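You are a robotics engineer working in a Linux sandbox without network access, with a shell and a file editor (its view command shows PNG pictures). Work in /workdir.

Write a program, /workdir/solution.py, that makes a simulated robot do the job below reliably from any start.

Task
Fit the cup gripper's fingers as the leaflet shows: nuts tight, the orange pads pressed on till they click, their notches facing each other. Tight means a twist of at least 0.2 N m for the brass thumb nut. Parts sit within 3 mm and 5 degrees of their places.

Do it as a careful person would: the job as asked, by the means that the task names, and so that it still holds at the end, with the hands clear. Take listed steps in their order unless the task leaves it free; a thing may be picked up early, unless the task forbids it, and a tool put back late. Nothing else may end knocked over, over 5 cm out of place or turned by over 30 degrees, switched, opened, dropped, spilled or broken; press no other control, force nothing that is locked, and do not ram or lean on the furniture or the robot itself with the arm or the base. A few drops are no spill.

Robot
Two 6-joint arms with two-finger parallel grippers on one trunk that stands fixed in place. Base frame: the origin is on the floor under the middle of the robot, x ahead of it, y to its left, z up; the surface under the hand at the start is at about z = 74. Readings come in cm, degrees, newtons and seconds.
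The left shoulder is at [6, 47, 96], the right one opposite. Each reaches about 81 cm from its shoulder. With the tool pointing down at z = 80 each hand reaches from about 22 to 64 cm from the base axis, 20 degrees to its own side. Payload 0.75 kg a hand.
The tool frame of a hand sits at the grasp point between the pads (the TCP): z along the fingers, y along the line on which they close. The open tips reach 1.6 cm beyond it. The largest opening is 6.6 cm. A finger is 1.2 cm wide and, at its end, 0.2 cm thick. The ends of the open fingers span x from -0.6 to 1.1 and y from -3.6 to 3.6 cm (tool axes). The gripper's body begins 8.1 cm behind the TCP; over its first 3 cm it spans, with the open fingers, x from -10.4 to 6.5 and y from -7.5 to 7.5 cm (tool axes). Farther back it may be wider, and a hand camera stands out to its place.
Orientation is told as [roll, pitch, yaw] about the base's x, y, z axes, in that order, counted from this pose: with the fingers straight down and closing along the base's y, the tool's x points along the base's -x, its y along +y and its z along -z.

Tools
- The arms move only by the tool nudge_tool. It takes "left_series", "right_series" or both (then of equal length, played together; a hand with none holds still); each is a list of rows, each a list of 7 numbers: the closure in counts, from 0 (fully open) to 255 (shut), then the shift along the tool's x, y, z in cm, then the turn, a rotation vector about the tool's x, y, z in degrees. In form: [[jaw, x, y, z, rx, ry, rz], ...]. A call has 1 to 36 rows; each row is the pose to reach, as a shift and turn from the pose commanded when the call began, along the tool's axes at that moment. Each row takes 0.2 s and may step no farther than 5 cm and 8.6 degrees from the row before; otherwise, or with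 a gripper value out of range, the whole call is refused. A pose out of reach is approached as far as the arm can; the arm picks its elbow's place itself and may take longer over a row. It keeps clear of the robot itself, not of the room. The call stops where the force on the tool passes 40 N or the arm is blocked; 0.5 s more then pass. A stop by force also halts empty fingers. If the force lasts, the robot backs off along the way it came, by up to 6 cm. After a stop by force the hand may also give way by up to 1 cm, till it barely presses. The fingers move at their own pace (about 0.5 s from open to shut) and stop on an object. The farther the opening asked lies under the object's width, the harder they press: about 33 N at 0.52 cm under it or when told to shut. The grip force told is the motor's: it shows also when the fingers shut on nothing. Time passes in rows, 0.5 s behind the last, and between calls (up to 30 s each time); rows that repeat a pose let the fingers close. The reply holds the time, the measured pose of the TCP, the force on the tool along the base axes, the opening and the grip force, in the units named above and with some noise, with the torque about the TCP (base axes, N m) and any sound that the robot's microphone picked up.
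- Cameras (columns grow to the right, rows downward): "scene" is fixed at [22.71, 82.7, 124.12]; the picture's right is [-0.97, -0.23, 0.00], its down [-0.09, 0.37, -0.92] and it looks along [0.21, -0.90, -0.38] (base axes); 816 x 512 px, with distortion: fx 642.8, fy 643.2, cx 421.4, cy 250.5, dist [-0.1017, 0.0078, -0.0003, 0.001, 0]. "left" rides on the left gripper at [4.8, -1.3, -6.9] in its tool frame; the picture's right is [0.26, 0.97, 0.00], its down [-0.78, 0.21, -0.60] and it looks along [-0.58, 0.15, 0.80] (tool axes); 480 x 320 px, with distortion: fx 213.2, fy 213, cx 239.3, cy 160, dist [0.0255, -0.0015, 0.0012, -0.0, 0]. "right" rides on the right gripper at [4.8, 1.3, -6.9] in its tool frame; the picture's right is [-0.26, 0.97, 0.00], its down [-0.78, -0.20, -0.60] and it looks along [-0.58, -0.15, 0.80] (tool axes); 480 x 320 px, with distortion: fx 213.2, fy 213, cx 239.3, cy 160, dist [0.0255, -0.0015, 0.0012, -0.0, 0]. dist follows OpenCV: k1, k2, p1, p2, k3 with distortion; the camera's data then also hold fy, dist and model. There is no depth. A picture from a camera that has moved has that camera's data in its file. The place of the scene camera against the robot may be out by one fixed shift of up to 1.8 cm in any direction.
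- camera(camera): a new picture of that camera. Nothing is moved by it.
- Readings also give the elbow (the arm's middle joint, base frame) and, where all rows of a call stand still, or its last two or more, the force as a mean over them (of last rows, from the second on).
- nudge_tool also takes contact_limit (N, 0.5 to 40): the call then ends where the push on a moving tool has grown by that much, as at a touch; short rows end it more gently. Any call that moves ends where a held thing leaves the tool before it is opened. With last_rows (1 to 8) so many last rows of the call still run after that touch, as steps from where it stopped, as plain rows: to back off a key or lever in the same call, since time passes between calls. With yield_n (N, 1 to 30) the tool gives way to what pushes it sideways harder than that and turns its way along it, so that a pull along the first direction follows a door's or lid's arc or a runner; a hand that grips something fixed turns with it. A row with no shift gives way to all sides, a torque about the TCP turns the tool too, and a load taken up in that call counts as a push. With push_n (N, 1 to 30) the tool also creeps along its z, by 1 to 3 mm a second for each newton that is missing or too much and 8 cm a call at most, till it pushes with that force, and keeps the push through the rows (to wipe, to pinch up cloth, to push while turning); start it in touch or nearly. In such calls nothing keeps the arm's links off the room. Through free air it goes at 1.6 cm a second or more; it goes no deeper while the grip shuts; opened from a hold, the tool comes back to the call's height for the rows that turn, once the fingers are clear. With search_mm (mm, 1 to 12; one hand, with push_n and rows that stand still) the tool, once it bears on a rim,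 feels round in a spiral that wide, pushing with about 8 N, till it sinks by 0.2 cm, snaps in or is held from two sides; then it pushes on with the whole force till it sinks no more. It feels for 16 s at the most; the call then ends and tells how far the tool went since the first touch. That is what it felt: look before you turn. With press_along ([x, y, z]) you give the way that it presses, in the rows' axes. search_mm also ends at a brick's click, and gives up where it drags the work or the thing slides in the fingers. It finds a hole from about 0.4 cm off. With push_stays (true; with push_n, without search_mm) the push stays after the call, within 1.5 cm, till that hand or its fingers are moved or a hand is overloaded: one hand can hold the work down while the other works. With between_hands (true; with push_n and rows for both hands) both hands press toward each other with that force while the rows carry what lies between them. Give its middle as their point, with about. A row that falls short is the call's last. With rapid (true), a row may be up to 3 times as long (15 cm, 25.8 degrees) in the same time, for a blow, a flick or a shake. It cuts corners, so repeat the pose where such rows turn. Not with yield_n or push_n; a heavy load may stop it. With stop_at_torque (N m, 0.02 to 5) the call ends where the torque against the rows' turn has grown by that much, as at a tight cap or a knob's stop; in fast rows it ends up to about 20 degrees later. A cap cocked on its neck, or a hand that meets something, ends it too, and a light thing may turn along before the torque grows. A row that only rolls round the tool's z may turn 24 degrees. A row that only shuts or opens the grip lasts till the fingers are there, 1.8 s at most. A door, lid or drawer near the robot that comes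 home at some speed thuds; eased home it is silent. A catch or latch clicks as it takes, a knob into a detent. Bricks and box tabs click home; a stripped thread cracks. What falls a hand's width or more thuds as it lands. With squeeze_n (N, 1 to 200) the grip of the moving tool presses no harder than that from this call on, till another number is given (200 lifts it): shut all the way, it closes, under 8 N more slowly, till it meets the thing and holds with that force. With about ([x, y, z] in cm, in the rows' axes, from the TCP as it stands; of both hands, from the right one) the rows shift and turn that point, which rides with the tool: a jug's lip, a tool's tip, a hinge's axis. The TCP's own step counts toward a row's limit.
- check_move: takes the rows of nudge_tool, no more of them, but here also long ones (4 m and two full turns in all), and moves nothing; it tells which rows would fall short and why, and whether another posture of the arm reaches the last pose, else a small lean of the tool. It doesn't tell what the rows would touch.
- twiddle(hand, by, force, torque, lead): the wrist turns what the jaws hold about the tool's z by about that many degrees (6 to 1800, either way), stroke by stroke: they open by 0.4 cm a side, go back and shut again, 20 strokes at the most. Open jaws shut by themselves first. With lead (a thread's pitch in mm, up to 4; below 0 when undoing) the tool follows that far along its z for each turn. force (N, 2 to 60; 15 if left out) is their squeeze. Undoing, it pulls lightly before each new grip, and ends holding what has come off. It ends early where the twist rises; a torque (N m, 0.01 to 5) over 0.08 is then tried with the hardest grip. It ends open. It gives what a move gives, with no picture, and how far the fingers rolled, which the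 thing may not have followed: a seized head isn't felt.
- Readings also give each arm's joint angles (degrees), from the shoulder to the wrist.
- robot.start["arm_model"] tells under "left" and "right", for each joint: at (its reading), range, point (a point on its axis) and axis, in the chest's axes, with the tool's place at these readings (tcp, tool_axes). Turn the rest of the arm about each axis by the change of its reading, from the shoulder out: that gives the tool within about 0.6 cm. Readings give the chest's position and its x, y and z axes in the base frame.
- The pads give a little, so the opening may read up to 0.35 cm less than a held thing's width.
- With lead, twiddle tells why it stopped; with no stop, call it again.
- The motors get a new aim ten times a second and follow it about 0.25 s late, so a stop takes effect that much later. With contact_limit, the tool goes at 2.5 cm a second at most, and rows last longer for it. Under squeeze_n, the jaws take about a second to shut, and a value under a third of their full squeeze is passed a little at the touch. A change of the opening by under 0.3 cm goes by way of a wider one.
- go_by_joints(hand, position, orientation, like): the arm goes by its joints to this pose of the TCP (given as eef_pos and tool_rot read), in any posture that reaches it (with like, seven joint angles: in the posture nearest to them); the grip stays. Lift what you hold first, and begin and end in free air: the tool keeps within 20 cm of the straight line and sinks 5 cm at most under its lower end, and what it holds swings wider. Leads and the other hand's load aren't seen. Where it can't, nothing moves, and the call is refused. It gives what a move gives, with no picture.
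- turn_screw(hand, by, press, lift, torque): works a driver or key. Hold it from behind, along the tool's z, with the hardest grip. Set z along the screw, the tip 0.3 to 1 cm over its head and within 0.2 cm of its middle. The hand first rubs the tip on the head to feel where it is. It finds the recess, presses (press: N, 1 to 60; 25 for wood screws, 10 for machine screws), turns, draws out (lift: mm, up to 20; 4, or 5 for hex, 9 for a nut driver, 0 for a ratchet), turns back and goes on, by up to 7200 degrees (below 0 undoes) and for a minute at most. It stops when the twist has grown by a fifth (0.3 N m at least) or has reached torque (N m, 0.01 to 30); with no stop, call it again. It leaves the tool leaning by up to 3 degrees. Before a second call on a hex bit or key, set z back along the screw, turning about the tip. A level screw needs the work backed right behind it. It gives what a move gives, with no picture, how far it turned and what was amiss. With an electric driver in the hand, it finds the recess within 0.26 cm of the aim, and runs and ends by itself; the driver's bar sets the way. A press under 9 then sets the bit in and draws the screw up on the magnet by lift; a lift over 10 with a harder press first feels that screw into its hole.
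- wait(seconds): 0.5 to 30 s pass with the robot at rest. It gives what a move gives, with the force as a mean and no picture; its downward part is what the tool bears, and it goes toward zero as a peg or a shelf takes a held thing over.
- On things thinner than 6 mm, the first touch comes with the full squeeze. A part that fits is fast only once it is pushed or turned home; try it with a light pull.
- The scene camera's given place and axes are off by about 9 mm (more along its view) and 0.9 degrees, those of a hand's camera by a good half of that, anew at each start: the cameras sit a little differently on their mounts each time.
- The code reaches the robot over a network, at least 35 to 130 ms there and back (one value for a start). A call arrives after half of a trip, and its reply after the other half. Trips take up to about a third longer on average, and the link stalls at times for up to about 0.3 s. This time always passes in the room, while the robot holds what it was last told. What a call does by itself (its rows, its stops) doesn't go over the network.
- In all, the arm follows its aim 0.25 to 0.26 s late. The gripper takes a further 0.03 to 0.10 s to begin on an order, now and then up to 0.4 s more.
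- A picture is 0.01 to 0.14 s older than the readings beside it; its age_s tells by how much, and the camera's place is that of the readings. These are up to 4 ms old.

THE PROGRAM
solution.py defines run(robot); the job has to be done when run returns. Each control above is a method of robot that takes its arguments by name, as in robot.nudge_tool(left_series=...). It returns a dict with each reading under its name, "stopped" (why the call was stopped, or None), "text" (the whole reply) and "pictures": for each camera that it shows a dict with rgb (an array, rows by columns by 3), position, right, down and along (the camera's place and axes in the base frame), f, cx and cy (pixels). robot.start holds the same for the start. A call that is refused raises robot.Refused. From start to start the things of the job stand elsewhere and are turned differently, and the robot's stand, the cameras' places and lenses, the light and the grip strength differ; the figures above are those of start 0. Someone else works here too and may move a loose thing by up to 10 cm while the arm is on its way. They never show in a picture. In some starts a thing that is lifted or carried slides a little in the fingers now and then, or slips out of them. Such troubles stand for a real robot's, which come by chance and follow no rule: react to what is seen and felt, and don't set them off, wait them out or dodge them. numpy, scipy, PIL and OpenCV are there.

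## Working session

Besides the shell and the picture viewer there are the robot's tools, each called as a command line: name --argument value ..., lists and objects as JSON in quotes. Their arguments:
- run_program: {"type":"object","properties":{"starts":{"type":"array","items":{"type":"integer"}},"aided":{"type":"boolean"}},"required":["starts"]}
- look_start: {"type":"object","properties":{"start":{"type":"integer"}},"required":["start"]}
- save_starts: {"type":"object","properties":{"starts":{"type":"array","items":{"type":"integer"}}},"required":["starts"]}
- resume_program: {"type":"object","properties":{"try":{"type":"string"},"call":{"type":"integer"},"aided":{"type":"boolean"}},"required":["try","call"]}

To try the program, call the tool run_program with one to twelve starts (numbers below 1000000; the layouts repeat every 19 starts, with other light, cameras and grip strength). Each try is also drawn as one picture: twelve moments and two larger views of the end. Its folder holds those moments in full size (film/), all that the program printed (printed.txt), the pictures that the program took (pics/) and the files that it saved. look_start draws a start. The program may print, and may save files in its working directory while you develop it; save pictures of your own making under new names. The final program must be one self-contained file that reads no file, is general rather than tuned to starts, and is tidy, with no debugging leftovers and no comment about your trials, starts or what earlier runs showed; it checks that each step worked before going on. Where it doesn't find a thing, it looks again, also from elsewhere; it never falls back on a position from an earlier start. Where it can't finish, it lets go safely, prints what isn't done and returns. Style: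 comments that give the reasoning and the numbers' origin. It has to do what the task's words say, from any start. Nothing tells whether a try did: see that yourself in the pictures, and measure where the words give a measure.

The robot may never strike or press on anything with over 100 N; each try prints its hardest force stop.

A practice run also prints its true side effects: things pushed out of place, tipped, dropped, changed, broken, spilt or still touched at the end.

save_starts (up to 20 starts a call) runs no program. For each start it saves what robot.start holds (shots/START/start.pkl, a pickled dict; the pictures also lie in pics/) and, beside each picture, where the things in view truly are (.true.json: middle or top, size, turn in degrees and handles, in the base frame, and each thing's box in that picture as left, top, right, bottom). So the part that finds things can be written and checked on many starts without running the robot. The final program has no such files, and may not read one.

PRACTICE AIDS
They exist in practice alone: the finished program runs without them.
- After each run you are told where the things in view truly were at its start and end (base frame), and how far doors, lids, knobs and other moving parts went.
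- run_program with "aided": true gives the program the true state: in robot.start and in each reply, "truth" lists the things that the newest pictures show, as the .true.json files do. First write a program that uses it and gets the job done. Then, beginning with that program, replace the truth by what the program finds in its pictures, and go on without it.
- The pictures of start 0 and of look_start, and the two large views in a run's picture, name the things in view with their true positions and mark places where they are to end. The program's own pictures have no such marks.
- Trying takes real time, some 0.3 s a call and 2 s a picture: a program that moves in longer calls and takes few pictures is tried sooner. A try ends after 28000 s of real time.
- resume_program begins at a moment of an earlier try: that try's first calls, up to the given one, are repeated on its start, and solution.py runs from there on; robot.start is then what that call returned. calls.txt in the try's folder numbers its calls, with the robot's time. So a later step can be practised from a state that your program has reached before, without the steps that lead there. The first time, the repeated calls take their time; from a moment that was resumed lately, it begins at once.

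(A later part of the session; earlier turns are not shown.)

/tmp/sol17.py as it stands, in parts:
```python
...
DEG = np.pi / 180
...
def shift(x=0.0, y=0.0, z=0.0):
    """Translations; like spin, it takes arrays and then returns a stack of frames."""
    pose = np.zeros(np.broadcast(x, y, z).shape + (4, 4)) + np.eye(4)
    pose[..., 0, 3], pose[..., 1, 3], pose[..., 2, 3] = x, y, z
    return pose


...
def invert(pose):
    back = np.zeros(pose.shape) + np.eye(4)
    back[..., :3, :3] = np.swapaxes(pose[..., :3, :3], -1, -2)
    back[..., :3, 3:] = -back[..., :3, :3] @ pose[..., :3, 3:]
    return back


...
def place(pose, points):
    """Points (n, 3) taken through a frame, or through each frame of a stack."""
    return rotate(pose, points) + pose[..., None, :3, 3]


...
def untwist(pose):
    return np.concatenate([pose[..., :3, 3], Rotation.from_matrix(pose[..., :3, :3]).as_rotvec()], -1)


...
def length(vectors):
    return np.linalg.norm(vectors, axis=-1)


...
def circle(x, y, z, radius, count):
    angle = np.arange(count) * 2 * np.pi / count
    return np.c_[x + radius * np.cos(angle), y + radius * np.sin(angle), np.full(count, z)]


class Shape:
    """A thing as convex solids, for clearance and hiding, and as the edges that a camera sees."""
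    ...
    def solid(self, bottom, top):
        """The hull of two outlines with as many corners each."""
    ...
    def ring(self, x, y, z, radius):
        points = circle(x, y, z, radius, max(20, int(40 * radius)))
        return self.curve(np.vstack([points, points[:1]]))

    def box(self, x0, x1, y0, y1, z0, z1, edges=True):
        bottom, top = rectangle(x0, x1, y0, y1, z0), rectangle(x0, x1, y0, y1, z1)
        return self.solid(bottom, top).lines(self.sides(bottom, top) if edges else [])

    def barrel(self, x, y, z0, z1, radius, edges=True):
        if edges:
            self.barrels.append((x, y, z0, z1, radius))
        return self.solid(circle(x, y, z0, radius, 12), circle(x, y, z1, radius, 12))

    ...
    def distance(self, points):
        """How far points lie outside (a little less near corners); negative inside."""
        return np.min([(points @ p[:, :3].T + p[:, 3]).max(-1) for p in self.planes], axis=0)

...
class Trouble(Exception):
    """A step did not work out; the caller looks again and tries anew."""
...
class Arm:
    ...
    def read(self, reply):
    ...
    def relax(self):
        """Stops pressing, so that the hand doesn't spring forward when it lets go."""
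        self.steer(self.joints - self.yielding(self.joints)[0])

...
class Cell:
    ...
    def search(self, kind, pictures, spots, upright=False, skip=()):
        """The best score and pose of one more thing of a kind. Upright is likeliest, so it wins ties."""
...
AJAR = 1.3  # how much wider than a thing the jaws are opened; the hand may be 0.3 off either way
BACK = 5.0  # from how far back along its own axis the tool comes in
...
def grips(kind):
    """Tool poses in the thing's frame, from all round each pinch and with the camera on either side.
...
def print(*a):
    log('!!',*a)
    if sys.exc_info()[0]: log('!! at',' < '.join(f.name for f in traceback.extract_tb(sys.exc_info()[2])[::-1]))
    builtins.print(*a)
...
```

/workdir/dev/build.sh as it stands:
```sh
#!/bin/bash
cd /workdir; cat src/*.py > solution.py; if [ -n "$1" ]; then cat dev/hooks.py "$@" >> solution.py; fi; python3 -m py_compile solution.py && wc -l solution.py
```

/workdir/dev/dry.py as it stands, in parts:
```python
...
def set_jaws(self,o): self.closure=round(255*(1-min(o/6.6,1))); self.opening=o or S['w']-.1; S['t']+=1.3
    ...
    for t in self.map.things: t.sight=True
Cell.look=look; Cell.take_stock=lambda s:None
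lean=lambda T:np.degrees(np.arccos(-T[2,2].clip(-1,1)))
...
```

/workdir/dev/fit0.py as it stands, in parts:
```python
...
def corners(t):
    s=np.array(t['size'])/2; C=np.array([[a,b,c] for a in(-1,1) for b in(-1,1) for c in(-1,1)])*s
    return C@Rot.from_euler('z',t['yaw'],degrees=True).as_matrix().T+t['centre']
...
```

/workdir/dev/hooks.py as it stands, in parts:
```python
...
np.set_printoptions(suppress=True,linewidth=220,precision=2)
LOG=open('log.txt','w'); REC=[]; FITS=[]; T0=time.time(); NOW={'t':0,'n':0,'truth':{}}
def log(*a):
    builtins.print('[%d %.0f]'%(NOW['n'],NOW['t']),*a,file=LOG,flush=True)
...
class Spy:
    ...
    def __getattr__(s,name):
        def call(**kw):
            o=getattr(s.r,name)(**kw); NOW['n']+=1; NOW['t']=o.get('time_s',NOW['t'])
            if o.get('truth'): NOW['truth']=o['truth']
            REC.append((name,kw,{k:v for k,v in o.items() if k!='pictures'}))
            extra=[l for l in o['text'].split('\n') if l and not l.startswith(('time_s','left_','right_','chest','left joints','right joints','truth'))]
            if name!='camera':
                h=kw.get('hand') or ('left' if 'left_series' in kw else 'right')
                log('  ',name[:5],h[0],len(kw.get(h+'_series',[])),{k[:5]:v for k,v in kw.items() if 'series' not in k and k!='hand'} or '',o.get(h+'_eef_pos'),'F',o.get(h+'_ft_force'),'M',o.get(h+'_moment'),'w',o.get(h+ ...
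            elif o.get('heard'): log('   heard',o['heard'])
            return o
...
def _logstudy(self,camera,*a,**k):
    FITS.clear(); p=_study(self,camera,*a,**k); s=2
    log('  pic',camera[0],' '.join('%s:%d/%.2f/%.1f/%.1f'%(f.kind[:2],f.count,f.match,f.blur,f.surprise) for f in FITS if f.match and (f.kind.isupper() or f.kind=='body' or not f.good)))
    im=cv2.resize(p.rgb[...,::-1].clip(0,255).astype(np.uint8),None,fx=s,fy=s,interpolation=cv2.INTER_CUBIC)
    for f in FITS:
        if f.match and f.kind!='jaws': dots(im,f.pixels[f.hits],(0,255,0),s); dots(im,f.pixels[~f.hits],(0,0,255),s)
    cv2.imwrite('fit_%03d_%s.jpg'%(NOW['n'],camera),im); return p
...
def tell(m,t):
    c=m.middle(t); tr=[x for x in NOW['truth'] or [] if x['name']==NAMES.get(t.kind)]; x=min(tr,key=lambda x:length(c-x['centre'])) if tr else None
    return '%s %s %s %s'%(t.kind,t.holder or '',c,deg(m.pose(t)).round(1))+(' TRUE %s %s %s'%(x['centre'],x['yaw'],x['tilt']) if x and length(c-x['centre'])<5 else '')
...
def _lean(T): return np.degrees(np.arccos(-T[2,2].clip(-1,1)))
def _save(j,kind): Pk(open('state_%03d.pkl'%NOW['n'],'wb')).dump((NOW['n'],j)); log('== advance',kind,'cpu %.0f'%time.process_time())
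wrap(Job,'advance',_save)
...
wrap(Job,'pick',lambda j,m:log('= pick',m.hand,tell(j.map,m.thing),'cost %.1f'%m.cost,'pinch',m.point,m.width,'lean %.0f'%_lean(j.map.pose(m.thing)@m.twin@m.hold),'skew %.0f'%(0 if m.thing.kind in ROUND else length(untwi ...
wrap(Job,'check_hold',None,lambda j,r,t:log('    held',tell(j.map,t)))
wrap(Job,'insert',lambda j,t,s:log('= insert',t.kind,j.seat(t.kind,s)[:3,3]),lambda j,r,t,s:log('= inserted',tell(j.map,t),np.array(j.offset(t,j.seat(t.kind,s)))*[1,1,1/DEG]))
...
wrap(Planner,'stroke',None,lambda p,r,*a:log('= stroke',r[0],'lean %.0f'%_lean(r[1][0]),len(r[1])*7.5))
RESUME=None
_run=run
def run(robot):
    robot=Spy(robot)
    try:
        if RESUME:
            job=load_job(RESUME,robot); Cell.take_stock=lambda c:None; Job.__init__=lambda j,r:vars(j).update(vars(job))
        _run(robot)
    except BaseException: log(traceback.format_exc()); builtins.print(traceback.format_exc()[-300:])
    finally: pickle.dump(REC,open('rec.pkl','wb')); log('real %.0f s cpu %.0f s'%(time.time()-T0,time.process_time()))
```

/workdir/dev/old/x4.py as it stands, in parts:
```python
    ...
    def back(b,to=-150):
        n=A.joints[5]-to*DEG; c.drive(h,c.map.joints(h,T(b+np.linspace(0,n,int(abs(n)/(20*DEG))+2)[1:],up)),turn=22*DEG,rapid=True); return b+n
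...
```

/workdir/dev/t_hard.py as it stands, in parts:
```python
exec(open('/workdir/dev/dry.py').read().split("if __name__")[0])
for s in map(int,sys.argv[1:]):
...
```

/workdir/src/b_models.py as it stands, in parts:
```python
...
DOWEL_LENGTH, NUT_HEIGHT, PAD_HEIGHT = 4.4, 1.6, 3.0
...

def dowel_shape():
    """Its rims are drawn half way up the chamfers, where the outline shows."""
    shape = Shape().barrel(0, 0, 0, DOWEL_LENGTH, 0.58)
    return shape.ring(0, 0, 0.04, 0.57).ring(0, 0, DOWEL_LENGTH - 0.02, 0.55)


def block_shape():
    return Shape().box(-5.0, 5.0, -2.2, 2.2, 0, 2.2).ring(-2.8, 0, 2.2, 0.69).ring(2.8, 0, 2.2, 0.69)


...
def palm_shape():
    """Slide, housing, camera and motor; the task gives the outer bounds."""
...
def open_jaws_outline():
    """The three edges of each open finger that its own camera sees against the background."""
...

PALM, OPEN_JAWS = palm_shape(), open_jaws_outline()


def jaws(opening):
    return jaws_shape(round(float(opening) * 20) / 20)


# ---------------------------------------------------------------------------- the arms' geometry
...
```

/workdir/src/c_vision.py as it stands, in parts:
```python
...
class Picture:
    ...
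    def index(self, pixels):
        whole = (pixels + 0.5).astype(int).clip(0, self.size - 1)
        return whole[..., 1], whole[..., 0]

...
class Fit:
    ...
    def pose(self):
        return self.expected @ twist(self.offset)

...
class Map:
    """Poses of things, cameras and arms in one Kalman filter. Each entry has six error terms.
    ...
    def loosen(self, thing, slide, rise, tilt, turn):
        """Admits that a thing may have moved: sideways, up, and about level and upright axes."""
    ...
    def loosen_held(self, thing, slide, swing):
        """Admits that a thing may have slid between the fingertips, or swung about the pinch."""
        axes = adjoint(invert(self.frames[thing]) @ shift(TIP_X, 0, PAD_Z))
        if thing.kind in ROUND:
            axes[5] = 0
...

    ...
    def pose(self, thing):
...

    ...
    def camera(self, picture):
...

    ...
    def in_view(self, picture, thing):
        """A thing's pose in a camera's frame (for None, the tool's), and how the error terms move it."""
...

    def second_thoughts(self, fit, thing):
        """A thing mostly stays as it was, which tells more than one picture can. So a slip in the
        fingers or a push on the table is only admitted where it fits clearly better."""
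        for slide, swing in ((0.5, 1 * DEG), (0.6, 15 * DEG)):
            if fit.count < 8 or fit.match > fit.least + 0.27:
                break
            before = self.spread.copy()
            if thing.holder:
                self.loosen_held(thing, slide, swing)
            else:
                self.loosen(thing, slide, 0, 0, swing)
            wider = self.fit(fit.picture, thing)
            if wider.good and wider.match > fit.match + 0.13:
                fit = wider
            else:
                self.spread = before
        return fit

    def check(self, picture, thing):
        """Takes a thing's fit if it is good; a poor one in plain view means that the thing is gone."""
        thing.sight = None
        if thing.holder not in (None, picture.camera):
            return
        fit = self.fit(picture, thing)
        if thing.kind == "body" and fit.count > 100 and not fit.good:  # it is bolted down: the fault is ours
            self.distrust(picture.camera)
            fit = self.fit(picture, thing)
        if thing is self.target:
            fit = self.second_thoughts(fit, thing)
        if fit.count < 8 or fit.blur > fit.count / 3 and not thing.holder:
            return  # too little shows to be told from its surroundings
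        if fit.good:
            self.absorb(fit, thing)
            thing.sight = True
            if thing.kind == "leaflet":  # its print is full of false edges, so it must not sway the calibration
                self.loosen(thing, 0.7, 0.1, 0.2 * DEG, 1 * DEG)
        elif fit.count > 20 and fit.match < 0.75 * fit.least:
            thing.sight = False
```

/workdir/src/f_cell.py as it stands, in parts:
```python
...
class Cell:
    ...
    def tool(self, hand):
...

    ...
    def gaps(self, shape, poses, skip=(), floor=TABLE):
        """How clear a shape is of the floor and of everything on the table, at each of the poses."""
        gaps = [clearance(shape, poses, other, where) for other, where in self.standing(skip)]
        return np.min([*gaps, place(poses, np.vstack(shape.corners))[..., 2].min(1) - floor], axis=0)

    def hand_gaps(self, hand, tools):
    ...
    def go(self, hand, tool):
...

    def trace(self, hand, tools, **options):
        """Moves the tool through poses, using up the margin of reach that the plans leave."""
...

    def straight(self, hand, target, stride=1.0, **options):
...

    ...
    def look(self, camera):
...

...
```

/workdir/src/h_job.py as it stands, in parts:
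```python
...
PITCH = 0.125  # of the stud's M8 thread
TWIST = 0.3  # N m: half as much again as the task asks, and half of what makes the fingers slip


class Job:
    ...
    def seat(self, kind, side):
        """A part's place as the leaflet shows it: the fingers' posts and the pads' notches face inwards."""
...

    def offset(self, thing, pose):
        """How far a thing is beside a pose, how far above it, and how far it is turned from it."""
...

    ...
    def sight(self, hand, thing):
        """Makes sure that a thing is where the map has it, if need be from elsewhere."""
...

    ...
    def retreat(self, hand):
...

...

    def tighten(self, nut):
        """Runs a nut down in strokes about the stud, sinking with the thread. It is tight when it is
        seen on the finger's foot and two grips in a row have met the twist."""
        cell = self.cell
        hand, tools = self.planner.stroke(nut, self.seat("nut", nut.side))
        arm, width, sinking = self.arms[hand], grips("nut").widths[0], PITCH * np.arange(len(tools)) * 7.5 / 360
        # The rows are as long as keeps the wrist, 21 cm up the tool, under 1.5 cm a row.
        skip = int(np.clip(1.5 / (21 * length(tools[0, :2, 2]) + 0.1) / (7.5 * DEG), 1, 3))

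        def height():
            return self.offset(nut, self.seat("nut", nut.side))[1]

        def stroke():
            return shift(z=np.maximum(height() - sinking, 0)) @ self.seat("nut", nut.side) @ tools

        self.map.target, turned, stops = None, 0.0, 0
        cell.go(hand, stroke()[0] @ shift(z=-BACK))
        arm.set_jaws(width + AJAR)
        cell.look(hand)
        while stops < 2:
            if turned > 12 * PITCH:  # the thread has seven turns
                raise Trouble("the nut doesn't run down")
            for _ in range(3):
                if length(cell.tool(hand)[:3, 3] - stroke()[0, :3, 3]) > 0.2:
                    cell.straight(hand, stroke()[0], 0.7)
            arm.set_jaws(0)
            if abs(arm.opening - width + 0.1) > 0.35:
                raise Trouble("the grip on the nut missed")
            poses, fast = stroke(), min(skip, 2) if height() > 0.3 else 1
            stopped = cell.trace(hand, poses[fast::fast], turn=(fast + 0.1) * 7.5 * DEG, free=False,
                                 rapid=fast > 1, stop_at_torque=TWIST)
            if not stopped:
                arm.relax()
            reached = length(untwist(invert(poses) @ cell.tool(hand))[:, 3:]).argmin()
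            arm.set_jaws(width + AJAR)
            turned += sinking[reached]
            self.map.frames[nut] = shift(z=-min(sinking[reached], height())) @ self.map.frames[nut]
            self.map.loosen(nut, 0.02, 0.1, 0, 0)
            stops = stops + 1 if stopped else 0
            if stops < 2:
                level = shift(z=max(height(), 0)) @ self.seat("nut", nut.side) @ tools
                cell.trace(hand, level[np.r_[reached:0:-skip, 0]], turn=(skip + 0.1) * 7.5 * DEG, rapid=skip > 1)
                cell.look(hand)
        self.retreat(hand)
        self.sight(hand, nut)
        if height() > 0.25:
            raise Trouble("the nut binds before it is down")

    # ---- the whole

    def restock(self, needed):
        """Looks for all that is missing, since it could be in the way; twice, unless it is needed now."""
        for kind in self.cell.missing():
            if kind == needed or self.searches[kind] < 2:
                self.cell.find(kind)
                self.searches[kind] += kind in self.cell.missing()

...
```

View /tmp/p.png

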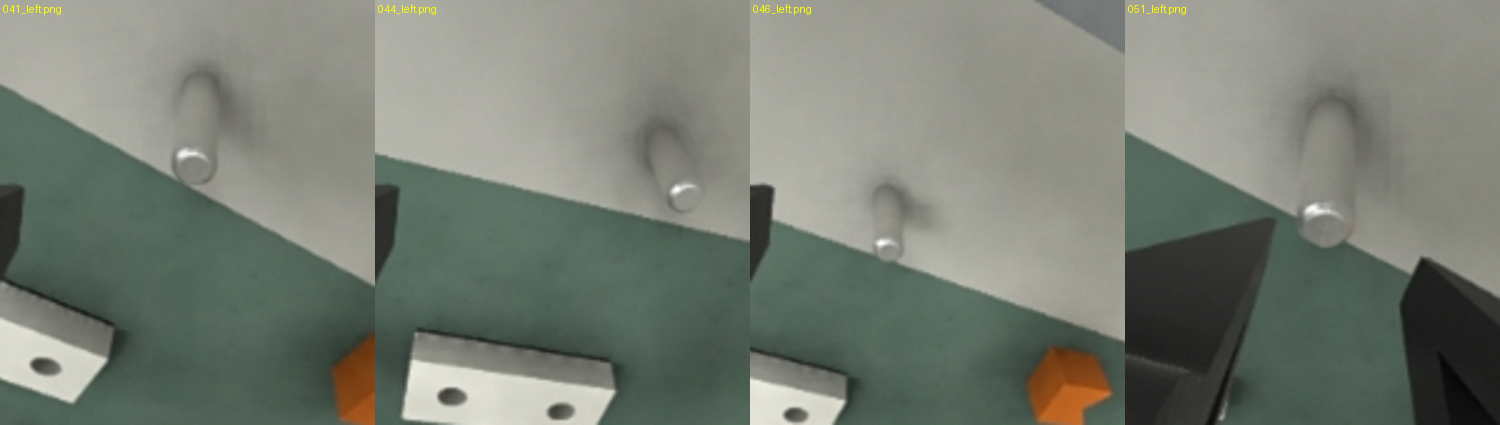

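```bash
cd /workdir && python3 - <<'EOF'
def sub(p,a,b,new):
    s=open(p).read(); i=s.index(a); j=s.index(b,i); open(p,'w').write(s[:i]+new+s[j:])
def rep(p,a,new):
    s=open(p).read(); assert s.count(a)==1,(a,s.count(a)); open(p,'w').write(s.replace(a,new))
sub('src/b_models.py','def dowel_shape','def block_shape','''def dowel_shape():
    """Chamfered at both ends. Its flat top is what shows best, since its sides mirror all round them."""
    shape = Shape().barrel(0, 0, 0.14, DOWEL_LENGTH - 0.14, 0.59).ring(0, 0, 0.14, 0.59)
    for end, rim in ((0, 0.14), (DOWEL_LENGTH, DOWEL_LENGTH - 0.14)):
        shape.solid(circle(0, 0, end, 0.45, 12), circle(0, 0, rim, 0.59, 12)).ring(0, 0, end, 0.45)
    return shape


''')
rep('src/b_models.py','''PALM, OPEN_JAWS = palm_shape(), open_jaws_outline()
''','''PALM, OPEN_JAWS = palm_shape(), open_jaws_outline()
# The robot keeps its hands out of its own stand: a slab, and a pedestal under each shoulder. These
# are the bounds that check_move gives, with 1.7 cm added for the error of the readings.
STAND = Shape().box(-20, 19.2, -70, 70, 60, 84.6, edges=False)
for _y in (47, -47):
    STAND.barrel(6, _y, 80, 95, 12, edges=False)
''')
sub('src/c_vision.py','    def second_thoughts','    def check(self','''    def second_thoughts(self, fit, thing):
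        """A thing mostly stays as it was, which tells more than one picture can. So a slide, in the
        fingers or on the table, is only admitted where it fits clearly better, and a swing only
        where nothing else fits: along the line of sight a swing is easily imagined."""
        for slide, swing, enough in ((0.5, 0.5 * DEG, 0.3), (0.6, 15 * DEG, 0.1)):
            if fit.count < 8 or fit.match > fit.least + enough:
                break
            before = self.spread.copy()
            if thing.holder:
                self.loosen_held(thing, slide, swing)
            else:
                self.loosen(thing, slide, 0, 0, swing)
            wider = self.fit(fit.picture, thing)
            if wider.good and wider.match > fit.match + 0.2:
                fit = wider
            else:
                self.spread = before
        return fit

''')
rep('src/f_cell.py','''        return np.min([*gaps, place(poses, np.vstack(shape.corners))[..., 2].min(1) - floor], axis=0)
''','''        corners, own = place(poses, np.vstack(shape.corners)), np.full(len(poses), np.inf)
        near = corners[..., 0].min(1) < 23
        own[near] = STAND.distance(place(poses[near], shape.wire[::3])).min(1)
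        return np.min([*gaps, corners[..., 2].min(1) - floor, own], axis=0)
''')
rep('src/f_cell.py','"""How clear a shape is of the floor and of everything on the table, at each of the poses."""','"""How clear a shape is of the floor, the robot\'s stand and all on the table, at each of the poses."""')
rep('src/h_job.py','TWIST = 0.3  # N m: half as much again as the task asks, and half of what makes the fingers slip\n','SNUG, TWIST = 0.15, 0.22\n')
sub('src/h_job.py','    def tighten','    # ---- the whole','''    def tighten(self, nut):
        """Runs a nut down in strokes about the stud, sinking with the thread."""
        cell = self.cell
        hand, tools = self.planner.stroke(nut, self.seat("nut", nut.side))
        arm, width, sinking = self.arms[hand], grips("nut").widths[0], PITCH * np.arange(len(tools)) * 7.5 / 360
        # The rows are as long as keeps the wrist, 21 cm up the tool, under 1.5 cm a row.
        skip = int(np.clip(1.5 / (21 * length(tools[0, :2, 2]) + 0.1) / (7.5 * DEG), 1, 3))

        def height():
            return self.offset(nut, self.seat("nut", nut.side))[1]

        def stroke():
            return shift(z=np.maximum(height() - sinking, 0)) @ self.seat("nut", nut.side) @ tools

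        def turn(count, fast, torque):
            for _ in range(3):
                if length(cell.tool(hand)[:3, 3] - stroke()[0, :3, 3]) > 0.2:
                    cell.straight(hand, stroke()[0], 0.7)
            arm.set_jaws(0)
            if abs(arm.opening - width + 0.1) > 0.35:
                raise Trouble("the grip on the nut missed")
            poses = stroke()
            stopped = cell.trace(hand, poses[1:count + 1][fast - 1::fast], turn=(fast + 0.1) * 7.5 * DEG, free=False,
                                 rapid=fast > 1, stop_at_torque=torque)
            if not stopped:
                arm.relax()
            reached = length(untwist(invert(poses) @ cell.tool(hand))[:, 3:]).argmin()
            arm.set_jaws(width + AJAR)
            self.map.frames[nut] = shift(z=-min(sinking[reached], height())) @ self.map.frames[nut]
            self.map.loosen(nut, 0.02, 0.1, 0, 0)
            level = shift(z=max(height(), 0)) @ self.seat("nut", nut.side) @ tools
            cell.trace(hand, level[np.r_[reached:0:-skip, 0]], turn=(skip + 0.1) * 7.5 * DEG, rapid=skip > 1)
            cell.look(hand)
            return stopped, sinking[reached]

        self.map.target, turned, self.turn = None, 0.0, turn
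        cell.go(hand, stroke()[0] @ shift(z=-BACK))
        arm.set_jaws(width + AJAR)
        cell.look(hand)
        for _ in range(60):
            stopped, way = turn(len(tools), min(skip, 2), SNUG)
            turned += way
            if stopped and height() < 0.3 or turned > 9 * PITCH:  # the thread has seven turns
                break
        self.scan(hand)
        self.retreat(hand)
        self.sight(hand, nut)
        if height() > 0.25:
            raise Trouble("the nut binds before it is down")

''')
rep('dev/hooks.py','''RESUME=None''','''def scan(j,hand):
    for tq in (.15,.2,.25,.3,.35,.4):
        st,way=j.turn(5,1,tq); log('= scan',tq,st,'%.0f deg'%(way/PITCH*360),'grip',REC[-6][2].get(hand+'_grasp_force'),REC[-5][2].get(hand+'_grasp_force'),[(t['centre'][2],t['yaw']) for t in NOW['truth'] or [] if 'nut' in t['name'] and t['centre'][2]>80])
    del j.turn
Job.scan=scan
DUMP=[]
_chk=Map.check
def chk(self,p,t):
    if t is self.target and p.camera!='scene':
        e,eff=self.in_view(p,t); back=invert(self.camera(p))
        DUMP.append(dict(n=NOW['n'],rgb=NOW['pic'],kind=t.kind,held=t.holder,expected=e,spread=eff@self.spread@eff.T,mount=self.frames[p.camera,'mount'],opening=NOW['opening'],others=[(o.kind,back@self.pose(o)) for o in self.things if o is not t],truth=NOW['truth'],camera=self.camera(p)))
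    _chk(self,p,t)
Map.check=chk
RESUME=None''')
rep('dev/hooks.py',"    FITS.clear(); p=_study","    NOW['pic']=a[0]; NOW['opening']=a[1] if len(a)>1 else None\n    FITS.clear(); p=_study")
rep('dev/hooks.py',"finally: pickle.dump(REC,open('rec.pkl','wb'));","finally: pickle.dump(REC,open('rec.pkl','wb')); pickle.dump(DUMP,open('dump.pkl','wb'));")
rep('dev/hooks.py',"log('    held',tell(j.map,t))","log('    held',tell(j.map,t),'in hand',place(j.map.frames[t],[t.shape.middle])[0],j.map.frames[t][:3,2])")
rep('dev/hooks.py',"def _save(j,kind): ","def _save(j,kind): vars(j).pop('turn',0); ")
rep('dev/hooks.py',"            if o.get('truth')","            if NOW['t']>LIMIT: raise SystemExit('time limit')\n            if o.get('truth')")
rep('dev/hooks.py',"LOG=open(","LIMIT=1500; LOG=open(")
rep('dev/dry.py',"Cell.look=look;","Job.scan=lambda j,h:None; Cell.look=look;")
EOF
dev/build.sh dev/none.py; export OMP_NUM_THREADS=1 OPENBLAS_NUM_THREADS=1; (python3 dev/dry.py 13 17 2 > /tmp/w1.txt 2>&1 &); python3 dev/dry.py 3 9 14 > /tmp/w2.txt 2>&1; sleep 30; cat /tmp/w1.txt /tmp/w2.txt
```

```text
1864 solution.py
13 d:l 0.3 15 | d:r 0.6 7 | f:l 0.9 22v | f:r 0.5 15v | n:r 0.4 0 | [r 8 300] | n:l 1.4 22v | [l 0 300] | p:l 0.8 22v | p:r 1.2 15 sim 475 cpu 62
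17 d:l 0.7 15 | d:r 1.4 30v | f:l 2.1 38v | f:r 0.3 0 | n:l 0.8 8 | [l 15 142] | n:r 0.8 15v | [r 0 300] | p:l 1.9 30v | p:r 0.8 22v sim 540 cpu 45
3 d:l 0.6 15 | d:r 0.5 15 | f:r 2.5 38v | f:r 1.0 22v | n:l 2.3 22v | [l 15 142] | n:r 0.6 7 | [r 0 300] | p:l 4.8 45v | p:r 1.6 22 sim 534 cpu 50
9 d:l 0.7 15 | d:r 0.3 15 | f:l 1.7 30v | f:r 2.3 38v | n:l 2.8 30v | [l 15 135] | n:r 0.6 7 | [r 0 300] | p:r 2.2 38v | p:l 4.7 8v> | p:r 1.3 22v sim 568 cpu 47
14 d:l 2.1 30v | d:r 0.3 15 | f:r 2.2 38v | f:r 1.3 23 | n:l 2.2 30v | [l 45 97] | n:r 0.6 7 | [r 8 157] | p:r 3.9 45v | p:r 2.2 30v sim 709 cpu 29
```

run_program --starts '[3,13,17,1,5,6,9,14]' --aided true

```text
start 3: the program ran to its end; ended at 887 s after 533 calls; force stops 0; side effects: none; picture: runs/019_start3/film.png
truly, at the start (base frame, cm): steel dowel middle [43.5, -15.0, 76.2], turned -140.0 degrees; gripper finger middle [45.8, -33.4, 78.0], turned -29.0 degrees; steel dowel middle [59.6, 26.3, 76.2], turned -134.0 degrees; gripper finger middle [35.6, -20.2, 78.0], turned 1.0 degrees; brass thumb nut middle [34.5, -11.7, 74.8], turned 47.0 degrees; finger pad middle [36.2, 4.7, 75.5], turned -119.0 degrees; brass thumb nut middle [27.6, -12.0, 74.8], turned -100.0 degrees; finger pad middle [39.0, 10.9, 75.5], turned 139.0 degrees; dowel block middle [46.8, 19.5, 75.1], turned -90.0 degrees
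truly, at the end (base frame, cm): gripper finger middle [50.4, -9.7, 88.0], turned -90.0 degrees; steel dowel middle [50.3, 4.2, 84.6], turned -166.0 degrees; gripper finger middle [50.2, 5.8, 88.0], turned 90.0 degrees; brass thumb nut middle [50.3, -13.0, 86.0], turned 5.0 degrees; finger pad middle [50.4, -5.1, 92.1], turned -91.0 degrees; brass thumb nut middle [50.3, 9.0, 86.0], turned -107.0 degrees; finger pad middle [50.2, 1.2, 92.1], turned 90.0 degrees; scrap tray middle [46.3, -58.0, 75.6], turned -90.0 degrees
Done: dowels and fingers seated, nuts tight, pads clicked on.

start 13: the program ran to its end; ended at 841 s after 572 calls; force stops 0; side effects: none; picture: runs/019_start13/film.png
truly, at the start (base frame, cm): steel dowel middle [54.0, 15.4, 76.2], turned 136.0 degrees; gripper finger middle [40.6, -33.0, 78.0], turned 147.0 degrees; steel dowel middle [26.0, 7.0, 76.2], turned -50.0 degrees; gripper finger middle [34.8, 9.3, 78.0], turned -156.0 degrees; brass thumb nut middle [34.5, -20.9, 74.8], turned -19.0 degrees; finger pad middle [35.6, -13.1, 75.5], turned -124.0 degrees; brass thumb nut middle [24.4, 11.8, 74.8], turned 88.0 degrees; finger pad middle [30.6, 25.3, 75.5], turned 7.0 degrees; dowel block middle [41.8, 19.5, 75.1], turned -90.0 degrees; leaflet middle [67.7, -12.7, 87.3], turned -95.0 degrees
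truly, at the end (base frame, cm): steel dowel middle [45.3, 4.2, 84.6], turned 137.0 degrees; gripper finger middle [45.4, -9.7, 88.0], turned -90.0 degrees; gripper finger middle [45.3, 5.7, 88.0], turned 90.0 degrees; brass thumb nut middle [45.3, -13.0, 86.0], turned -64.0 degrees; finger pad middle [45.4, -5.2, 92.1], turned -90.0 degrees; brass thumb nut middle [45.3, 9.0, 86.0], turned -163.0 degrees; finger pad middle [45.3, 1.2, 92.1], turned 90.0 degrees; red coupler middle [44.4, 51.5, 74.9], turned 0.0 degrees; scrap tray middle [41.3, -58.0, 75.6], turned -90.0 degrees
Trying again, since the pad doesn't sit right
Trying again, since the pad doesn't sit right
Trying again, since the pad doesn't sit right
Done: dowels and fingers seated, nuts tight, pads clicked on.

start 17: the program ran to its end; ended at 1011 s after 675 calls; force stops 0; side effects: none; picture: runs/019_start17/film.png
truly, at the start (base frame, cm): steel dowel middle [38.7, 6.1, 76.2], turned 154.0 degrees; gripper finger middle [28.5, -11.7, 78.0], turned 114.0 degrees; steel dowel middle [44.4, 28.2, 76.2], turned 72.0 degrees; gripper finger middle [26.9, 15.1, 78.0], turned -169.0 degrees; brass thumb nut middle [33.1, -1.3, 74.8], turned 179.0 degrees; finger pad middle [45.5, -26.3, 75.5], turned -66.0 degrees; brass thumb nut middle [25.8, -24.1, 74.8], turned -124.0 degrees; finger pad middle [58.7, 21.6, 75.5], turned -173.0 degrees; dowel block middle [41.8, 14.5, 75.1], turned -90.0 degrees; leaflet middle [70.1, -12.1, 87.3], turned -85.0 degrees
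truly, at the end (base frame, cm): steel dowel middle [45.3, -13.2, 84.6], turned 62.0 degrees; gripper finger middle [45.2, -14.7, 88.0], turned -90.0 degrees; steel dowel middle [45.3, -0.8, 84.6], turned -101.0 degrees; gripper finger middle [45.4, 0.7, 88.0], turned 90.0 degrees; brass thumb nut middle [45.3, 4.0, 86.0], turned 151.0 degrees; finger pad middle [45.2, -10.2, 92.1], turned -91.0 degrees; brass thumb nut middle [45.3, -18.0, 86.0], turned -131.0 degrees; finger pad middle [45.4, -3.8, 92.1], turned 90.0 degrees; red coupler middle [44.4, 46.5, 74.9], turned 0.0 degrees; scrap tray middle [41.3, -63.0, 75.6], turned -90.0 degrees
Trying again, since something may have been moved
Trying again, since something may have been moved
Trying again, since something may have been moved
Trying again, since something may have been moved
Trying again, since the pad doesn't sit right
Trying again, since the pad doesn't sit right
Done: dowels and fingers seated, nuts tight, pads clicked on.

start 1: the program ran to its end; ended at 1341 s after 876 calls; force stops 0; side effects: none; picture: runs/019_start1/film.png
truly, at the start (base frame, cm): steel dowel middle [42.4, -2.5, 76.2], turned -83.0 degrees; gripper finger middle [34.4, -1.5, 78.0], turned -86.0 degrees; steel dowel middle [32.6, 32.9, 76.2], turned 15.0 degrees; gripper finger middle [54.6, -3.7, 78.0], turned 2.0 degrees; brass thumb nut middle [54.9, 21.1, 74.8], turned -117.0 degrees; finger pad middle [43.3, -19.6, 75.5], turned -100.0 degrees; brass thumb nut middle [36.9, 28.3, 74.8], turned 177.0 degrees; finger pad middle [27.6, 3.0, 75.5], turned 29.0 degrees; dowel block middle [41.8, 34.5, 75.1], turned -90.0 degrees
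truly, at the end (base frame, cm): gripper finger middle [45.2, 5.3, 88.0], turned -90.0 degrees; steel dowel middle [45.3, 19.2, 84.6], turned 12.0 degrees; gripper finger middle [45.3, 20.7, 88.0], turned 89.0 degrees; brass thumb nut middle [45.3, 24.0, 86.0], turned 148.0 degrees; finger pad middle [45.2, 9.8, 92.1], turned -90.0 degrees; brass thumb nut middle [45.3, 2.0, 86.0], turned -168.0 degrees; finger pad middle [45.3, 16.1, 92.1], turned 90.0 degrees; scrap tray middle [41.1, -44.1, 75.6], turned -88.0 degrees; dowel block middle [41.8, 34.5, 75.1], turned -90.0 degrees
Trying again, since the finger doesn't sit right
Trying again, since the pad doesn't sit right
Trying again, since the pad doesn't sit right
Trying again, since the pad doesn't sit right
Trying again, since the pad doesn't sit right
Trying again, since the pad doesn't sit right
Trying again, since the pad doesn't sit right
Trying again, since the pad doesn't sit right
Trying again, since the pad has been moved
Trying again, since the pad doesn't sit right
Trying again, since the pad doesn't sit right
Trying again, since the pad doesn't sit right
Giving up, since the pad doesn't sit right
Not done: pad (left)

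start 5: the program ran to its end; ended at 1070 s after 673 calls; force stops 0; side effects: none; picture: runs/019_start5/film.png
truly, at the start (base frame, cm): steel dowel middle [42.5, 0.7, 76.2], turned -48.0 degrees; gripper finger middle [44.7, -19.5, 78.0], turned -85.0 degrees; steel dowel middle [41.9, 4.0, 76.2], turned -118.0 degrees; gripper finger middle [60.8, -28.0, 78.0], turned -91.0 degrees; brass thumb nut middle [55.7, -31.3, 74.8], turned -13.0 degrees; finger pad middle [54.1, -39.4, 75.5], turned -71.0 degrees; brass thumb nut middle [43.0, -5.9, 74.8], turned 170.0 degrees; finger pad middle [47.8, 1.5, 75.5], turned -89.0 degrees; dowel block middle [51.8, 9.5, 75.1], turned -90.0 degrees
truly, at the end (base frame, cm): steel dowel middle [55.3, -18.2, 84.6], turned -61.0 degrees; gripper finger middle [55.4, -4.3, 88.0], turned 90.0 degrees; gripper finger middle [55.3, -19.8, 88.0], turned -90.0 degrees; brass thumb nut middle [55.3, -1.0, 86.0], turned -98.0 degrees; finger pad middle [55.3, -15.3, 92.1], turned -90.0 degrees; brass thumb nut middle [55.3, -23.0, 86.0], turned 117.0 degrees; finger pad middle [55.4, -8.8, 92.1], turned 90.0 degrees; red coupler middle [54.4, 41.5, 74.9], turned 0.0 degrees
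Trying again, since the pad doesn't sit right
Done: dowels and fingers seated, nuts tight, pads clicked on.

start 6: the program ran to its end; ended at 944 s after 599 calls; force stops 0; side effects: none; picture: runs/019_start6/film.png
truly, at the start (base frame, cm): steel dowel middle [41.2, 20.1, 76.2], turned -120.0 degrees; gripper finger middle [36.8, -19.1, 78.0], turned -118.0 degrees; steel dowel middle [62.2, 30.9, 76.2], turned 44.0 degrees; gripper finger middle [39.4, 11.5, 78.0], turned -38.0 degrees; brass thumb nut middle [55.8, 17.9, 74.8], turned 15.0 degrees; finger pad middle [44.8, -6.2, 75.5], turned -113.0 degrees; brass thumb nut middle [48.8, -28.0, 74.8], turned 163.0 degrees; finger pad middle [41.5, 32.3, 75.5], turned -45.0 degrees; dowel block middle [51.8, 24.5, 75.1], turned -90.0 degrees
truly, at the end (base frame, cm): gripper finger middle [55.2, -4.8, 88.0], turned -90.0 degrees; steel dowel middle [55.3, 9.2, 84.6], turned 13.0 degrees; gripper finger middle [55.3, 10.8, 88.0], turned 90.0 degrees; brass thumb nut middle [55.3, 14.0, 86.0], turned -6.0 degrees; finger pad middle [55.3, -0.2, 92.1], turned -89.0 degrees; brass thumb nut middle [55.3, -8.0, 86.0], turned 17.0 degrees; finger pad middle [55.3, 6.2, 92.1], turned 90.0 degrees; scrap tray middle [51.3, -53.0, 75.6], turned -90.0 degrees
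Done: dowels and fingers seated, nuts tight, pads clicked on.

start 9: the program ran to its end; ended at 843 s after 562 calls; force stops 0; side effects: none; picture: runs/019_start9/film.png
truly, at the start (base frame, cm): steel dowel middle [37.8, -11.3, 76.2], turned -139.0 degrees; gripper finger middle [62.0, -16.0, 78.0], turned -22.0 degrees; steel dowel middle [37.0, 26.6, 76.2], turned -7.0 degrees; gripper finger middle [30.3, -0.7, 78.0], turned -54.0 degrees; brass thumb nut middle [41.8, -10.1, 74.8], turned 13.0 degrees; finger pad middle [34.8, -32.5, 75.5], turned 172.0 degrees; brass thumb nut middle [41.6, -22.6, 74.8], turned 156.0 degrees; finger pad middle [29.9, 10.5, 75.5], turned -163.0 degrees; dowel block middle [46.8, 19.5, 75.1], turned -90.0 degrees; leaflet middle [66.9, 10.3, 87.3], turned -89.0 degrees
truly, at the end (base frame, cm): gripper finger middle [50.4, -9.7, 88.0], turned -90.0 degrees; steel dowel middle [50.3, 4.2, 84.6], turned 126.0 degrees; gripper finger middle [50.3, 5.8, 88.0], turned 90.0 degrees; brass thumb nut middle [50.3, 9.0, 86.0], turned -62.0 degrees; finger pad middle [50.3, 1.2, 92.1], turned 90.0 degrees; brass thumb nut middle [50.3, -13.0, 86.0], turned 128.0 degrees; finger pad middle [50.4, -5.2, 92.1], turned -90.0 degrees; red coupler middle [49.4, 51.5, 74.9], turned 0.0 degrees; scrap tray middle [46.3, -58.0, 75.6], turned -90.0 degrees
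Trying again, since something may have been moved
Done: dowels and fingers seated, nuts tight, pads clicked on.

start 14: the program ran to its end; ended at 986 s after 607 calls; force stops 0; side effects: none; picture: runs/019_start14/film.png
truly, at the start (base frame, cm): steel dowel middle [51.5, 19.9, 76.2], turned -21.0 degrees; gripper finger middle [44.6, -1.0, 78.0], turned 94.0 degrees; steel dowel middle [34.2, -3.9, 76.2], turned 18.0 degrees; gripper finger middle [33.9, -21.6, 78.0], turned -95.0 degrees; brass thumb nut middle [47.7, 7.7, 74.8], turned 135.0 degrees; finger pad middle [50.8, -35.4, 75.5], turned 102.0 degrees; brass thumb nut middle [43.0, -12.1, 74.8], turned 13.0 degrees; finger pad middle [40.2, 8.8, 75.5], turned -95.0 degrees; dowel block middle [51.8, 14.5, 75.1], turned -90.0 degrees
truly, at the end (base frame, cm): steel dowel middle [55.3, -0.8, 84.6], turned 35.0 degrees; gripper finger middle [55.3, 0.7, 88.0], turned 92.0 degrees; steel dowel middle [55.3, -13.2, 84.6], turned -11.0 degrees; gripper finger middle [55.3, -14.8, 88.0], turned -90.0 degrees; brass thumb nut middle [55.3, 4.0, 86.0], turned 162.0 degrees; finger pad middle [55.5, -3.8, 92.1], turned 90.0 degrees; brass thumb nut middle [55.3, -18.0, 86.0], turned -38.0 degrees; finger pad middle [55.3, -10.2, 92.1], turned -89.0 degrees; red coupler middle [54.4, 46.5, 74.9], turned 0.0 degrees
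Done: dowels and fingers seated, nuts tight, pads clicked on.
```

```bash
cd /workdir; python3 - <<'EOF'
import re,glob,pickle
for f in sorted(glob.glob('runs/019_*/log.txt')):
    out=''
    for l in open(f):
        if '= stroke' in l: out+='\n'+f.split('/')[1][4:]+' '+l.split('stroke')[1].strip()+': '
        m=re.search(r'scan (\S+) (\w+) (\d+) deg grip (\S+) (\S+) (.*)',l)
        if m:
            out+='%s%s%s '%(m[1],'+' if m[2]=='True' else '-',m[3]); g=m[4],m[5]; y=[int(b) for a,b in eval(m[6])]
            out+=str(y).replace(' ','')+' '
            if m[1]=='0.4': out+=' grip %s %s'%g
    print(out[1:], open(f).readlines()[-1].strip())
R=pickle.load(open('runs/019_start1/rec.pkl','rb')); last=None
for i,(n,k,o) in enumerate(R):
    for t in o.get('truth') or []:
        if 'tray' in t['name'] and t['centre']!=last: last=t['centre']; print(i+1,t)
EOF
grep -B9 -m1 "pad doesn't sit right" runs/019_start1/log.txt | cut -c1-220; grep -B4 -m1 "finger doesn't sit right" runs/019_start1/log.txt | cut -c1-220
```

```text
start1 right lean 30 105.0: 0.15+0 [-160] 0.2+0 [-162] 0.25+8 [-168] 0.3-38 [-168] 0.35+15 [-168] 0.4-38 [-168]  grip 33.5 32.7
start1 left lean 0 307.5: 0.15+0 [149,-168] 0.2+22 [149,-168] 0.25+8 [149,-168] 0.3+30 [149,-168] 0.35-38 [148,-168] 0.4-38 [148,-168]  grip 32.4 32.8 [876 1341] real 1419 s cpu 270 s
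start13 left lean 0 307.5: 0.15+15 [-160] 0.2+22 [-162] 0.25+22 [-162] 0.3-38 [-163] 0.35+22 [-163] 0.4-38 [-164]  grip 32.5 33.1
start13 right lean 0 307.5: 0.15+15 [-64,-164] 0.2+15 [-64,-164] 0.25+15 [-64,-164] 0.3+15 [-64,-164] 0.35-38 [-64,-164] 0.4-38 [-64,-164]  grip 33.3 32.7 [572 840] real 959 s cpu 173 s
start14 left lean 45 105.0: 0.15+0 [172] 0.2+0 [170] 0.25+8 [166] 0.3-38 [165] 0.35+15 [162] 0.4-38 [162]  grip 32.7 32.9
start14 right lean 8 150.0: 0.15+15 [162,-25] 0.2+8 [162,-29] 0.25+0 [162,-33] 0.3+0 [162,-36] 0.35-38 [162,-37] 0.4-38 [162,-38]  grip 33.2 33.0 [607 986] real 991 s cpu 139 s
start17 left lean 8 142.5: 0.15+8 [152] 0.2+8 [152] 0.25-38 [152] 0.3+8 [152] 0.35+8 [152] 0.4-38 [151]  grip 33.1 32.6
start17 right lean 0 307.5: 0.15+8 [151,-130] 0.2+15 [151,-130] 0.25+15 [151,-131] 0.3+15 [151,-131] 0.35+15 [151,-131] 0.4-38 [151,-131]  grip 32.4 33.1 [675 1011] real 1165 s cpu 240 s
start3 left lean 23 150.0: 0.15-38 [-105] 0.2+0 [-105] 0.25-38 [-106] 0.3-38 [-106] 0.35-38 [-106] 0.4-38 [-107]  grip 19.6 19.4
start3 right lean 0 307.5: 0.15-38 [6,-107] 0.2+22 [6,-107] 0.25-38 [5,-107] 0.3-38 [5,-107] 0.35-38 [5,-107] 0.4-38 [5,-107]  grip 20.6 20.2 [533 887] real 934 s cpu 140 s
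start5 left lean 45 75.0: 0.15+15 [-97] 0.2+15 [-97] 0.25+15 [-97] 0.3+15 [-98] 0.35+15 [-98] 0.4+22 [-98]  grip None 27.9
start5 right lean 0 307.5: 0.15+15 [-98,118] 0.2+0 [-98,118] 0.25+15 [-98,117] 0.3+22 [-98,117] 0.35-38 [-98,117] 0.4-38 [-98,117]  grip 28.2 27.7 [673 1070] real 1110 s cpu 161 s
start6 right lean 30 120.0: 0.15+8 [18] 0.2+8 [17] 0.25+8 [17] 0.3-38 [17] 0.35-38 [17] 0.4-38 [17]  grip 33.0 33.1
start6 left lean 15 135.0: 0.15+15 [-1,17] 0.2+15 [-1,17] 0.25-38 [-5,17] 0.3+22 [-5,17] 0.35-38 [-5,17] 0.4-38 [-6,17]  grip 32.8 33.0 [599 944] real 989 s cpu 139 s
start9 left lean 15 135.0: 0.15+8 [-61] 0.2+8 [-61] 0.25+8 [-61] 0.3+15 [-61] 0.35+15 [-62] 0.4-38 [-62]  grip 32.9 32.7
start9 right lean 0 307.5: 0.15+15 [-62,137] 0.2+15 [-62,135] 0.25+15 [-62,131] 0.3+22 [-62,128] 0.35-38 [-62,128] 0.4+30 [-62,128]  grip None 32.9 [562 843] real 913 s cpu 154 s
1 {'name': 'scrap tray', 'centre': [41.3, -43.0, 75.6], 'size': [13.0, 12.0, 3.2], 'yaw': -90.0, 'tilt': 0, 'foot_top_z': [74.0, 77.2]}
557 {'name': 'scrap tray', 'centre': [41.3, -41.5, 78.5], 'size': [13.0, 12.0, 3.2], 'yaw': -90.0, 'tilt': 28, 'foot_top_z': [74.0, 82.9]}
558 {'name': 'scrap tray', 'centre': [41.4, -41.3, 78.9], 'size': [13.0, 12.0, 3.2], 'yaw': -90.0, 'tilt': 33, 'foot_top_z': [74.0, 83.8]}
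559 {'name': 'scrap tray', 'centre': [41.0, -41.0, 80.3], 'size': [13.0, 12.0, 3.2], 'yaw': -89.0, 'tilt': 57, 'foot_top_z': [74.0, 86.6]}
561 {'name': 'scrap tray', 'centre': [41.0, -41.5, 80.2], 'size': [13.0, 12.0, 3.2], 'yaw': -88.0, 'tilt': 53, 'foot_top_z': [74.0, 86.3]}
562 {'name': 'scrap tray', 'centre': [41.0, -41.5, 80.1], 'size': [13.0, 12.0, 3.2], 'yaw': -88.0, 'tilt': 53, 'foot_top_z': [74.0, 86.3]}
563 {'name': 'scrap tray', 'centre': [41.1, -41.7, 80.0], 'size': [13.0, 12.0, 3.2], 'yaw': -88.0, 'tilt': 50, 'foot_top_z': [74.0, 86.0]}
564 {'name': 'scrap tray', 'centre': [41.1, -44.1, 75.6], 'size': [13.0, 12.0, 3.2], 'yaw': -88.0, 'tilt': 0, 'foot_top_z': [74.0, 77.2]}
[610 1016]    nudge l 3  [45.42, 17.44, 93.96] F [1.2, -0.8, 2.2] M [0.05, -0.02, -0.04] w 3.34
[611 1018]    nudge l 3  [45.45, 17.42, 93.49] F [2.9, -2.5, 8.5] M [0.12, 0.29, -0.01] w 3.34 heard: snap
[611 1018]     slid to [ 0.1  -0.01  0.33]
[612 1018]   pic l bo:167/0.86/0.4/1.2 PA:157/0.71/0.8/0.3 PA:157/0.70/9.1/0.2
[612 1018]     held pad left [46.39 16.35 92.05] [-0.2  0.6 89.9] TRUE [45.3, 16.1, 92.1] 90.0 1 in hand [0.58 0.   1.34] [ 0.  0. -1.]
[613 1020]    nudge l 1  [45.45, 17.42, 93.48] F [0.9, -1.5, 0.8] M [-0.01, 0.28, -0.03] w 3.34
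[614 1021]    nudge l 2  [45.48, 17.46, 93.49] F [2.3, -1.8, 0.9] M [-0.04, 0.05, 0.01] w 4.64
[615 1023]    nudge l 6  [45.39, 17.56, 99.44] F [0.2, 0.6, -3.1] M [-0.04, 0.0, -0.06] w 4.64
[616 1023]   pic l bo:156/0.84/0.5/1.4 PA:91/0.72/2.1/1.6 PA:91/0.71/8.3/1.3
[616 1023] !! Trying again, since the pad doesn't sit right
[110 195]    nudge l 1  [45.45, 9.76, 90.42] F [-2.6, 2.4, -1.8] M [-0.09, -0.07, 0.03] w 3.15
[111 197]    nudge l 2  [45.46, 9.65, 90.47] F [3.0, -2.8, -0.3] M [0.06, 0.0, 0.0] w 4.4
[112 198]    nudge l 6  [45.18, 10.27, 96.47] F [-1.1, 1.2, -3.6] M [-0.03, 0.02, -0.01] w 4.4
[113 198]   pic l bo:213/0.95/0.5/0.7 FI:192/0.58/2.6/1.5 FI:197/0.78/7.3/2.1
[113 198] !! Trying again, since the finger doesn't sit right
```

```bash
cd /workdir && awk '/^\[545 /,/^\[566 /' runs/019_start1/log.txt | cut -c1-170 | grep -v "pic "; python3 - <<'EOF'
import json,glob
seen={}
for s in range(19):
    blk=None; o={}
    for f in glob.glob(f'/workdir/shots/{s}/pics/*.true.json'):
        d=json.load(open(f)); d=d['things'] if isinstance(d,dict) else d
        for t in d:
            if t['name']=='dowel block': blk=t['centre']
            o[t['name'],tuple(t['centre'])]=t
    for t in o.values():
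        if t['name'] not in('steel dowel','gripper finger','brass thumb nut','finger pad','dowel block') and not(t['name']=='leaflet'):
            seen.setdefault(t['name'],[]).append((s,round(t['centre'][0]-blk[0]-3.5,1),round(t['centre'][1]-blk[1]+21.5,1),t['size']))
for k,v in seen.items(): print(k,len(v),v[:3])
EOF
```

```text
[545 931]    nudge l 1  [45.35, 25.1, 87.27] F [3.7, -2.3, 1.4] M [0.05, 0.23, -0.11] w 2.57
[546 932]    nudge l 2  [45.43, 25.05, 87.26] F [4.2, -1.5, -0.4] M [-0.03, -0.01, -0.07] w 3.98
[547 933]    nudge l 3 {'rapid': True} [45.18, 24.75, 87.37] F [5.3, -3.1, -1.4] M [0.02, -0.04, -0.09] w 3.98
[548 933] = scan 0.4 False 38 deg grip 32.4 32.8 [(86.0, 148.0), (86.0, -168.0)]
[549 936]    nudge l 6  [45.06, 24.72, 93.33] F [-0.6, 0.4, -3.1] M [-0.02, -0.05, 0.04] w 3.98
[550 936] = tightened nut  [46.35 24.22 85.94] [  0.5   0.2 150.1] TRUE [45.3, 24.0, 86.0] 148.0 0 0.04046102495823334
[550 936] == advance pad cpu 176
[550 936] = pick right pad  [ 44.49 -19.5   75.43] [  0.2  -0.4 -99.3] TRUE [43.3, -19.6, 75.5] -100.0 0 cost 4.2 pinch [0.3 0.  1.8] 3.4 lean 45 skew 0 station None
[551 941]    nudge l 19  [36.89, 46.85, 115.14] F [2.5, -1.1, 3.7] M [0.02, 0.04, 0.06] w 3.98
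[552 945]    nudge r 17  [42.44, -24.91, 81.26] F [1.1, -0.4, 1.4] M [0.02, -0.05, 0.13] w 3.94
[554 946]    nudge r 2  [42.35, -24.88, 81.15] F [-1.8, -0.6, 1.1] M [-0.04, -0.1, -0.02] w 4.76
[555 947]    nudge r 4  [42.95, -22.18, 78.49] F [-3.1, -1.9, 2.8] M [0.05, 0.04, 0.0] w 4.76
[557 949]    nudge r 5  [43.49, -19.12, 77.44] F [-5.0, 2.1, 13.6] M [-2.12, 0.13, -0.44] w 4.76
[559 951]    nudge r 2  [43.21, -20.14, 76.21] F [1.2, 0.8, 3.1] M [-0.28, 0.09, 0.04] w 4.76
[561 952]    nudge r 1  [43.27, -19.99, 76.35] F [-0.2, -0.2, -2.3] M [-0.16, -0.06, 0.03] w 4.76
[563 953]    nudge r 2  [43.34, -19.92, 76.51] F [-0.8, -0.6, 1.6] M [-0.7, 0.04, -0.13] w 3.33
[564 954]    nudge r 3  [43.19, -19.97, 78.66] F [2.8, 1.0, -4.7] M [-0.03, -0.08, -0.06] w 3.33
[565 956]    nudge r 3  [43.12, -21.62, 80.89] F [3.7, 0.6, -3.6] M [0.0, -0.05, -0.03] w 3.33
red coupler 1 [(4, -0.9, 53.5, [1.8, 2.1, 5.3])]
scrap tray 3 [(7, -4.0, -56.0, [13.0, 12.0, 3.2]), (10, -4.0, -56.0, [13.0, 12.0, 3.2]), (15, -4.0, -56.0, [13.0, 12.0, 3.2])]
```

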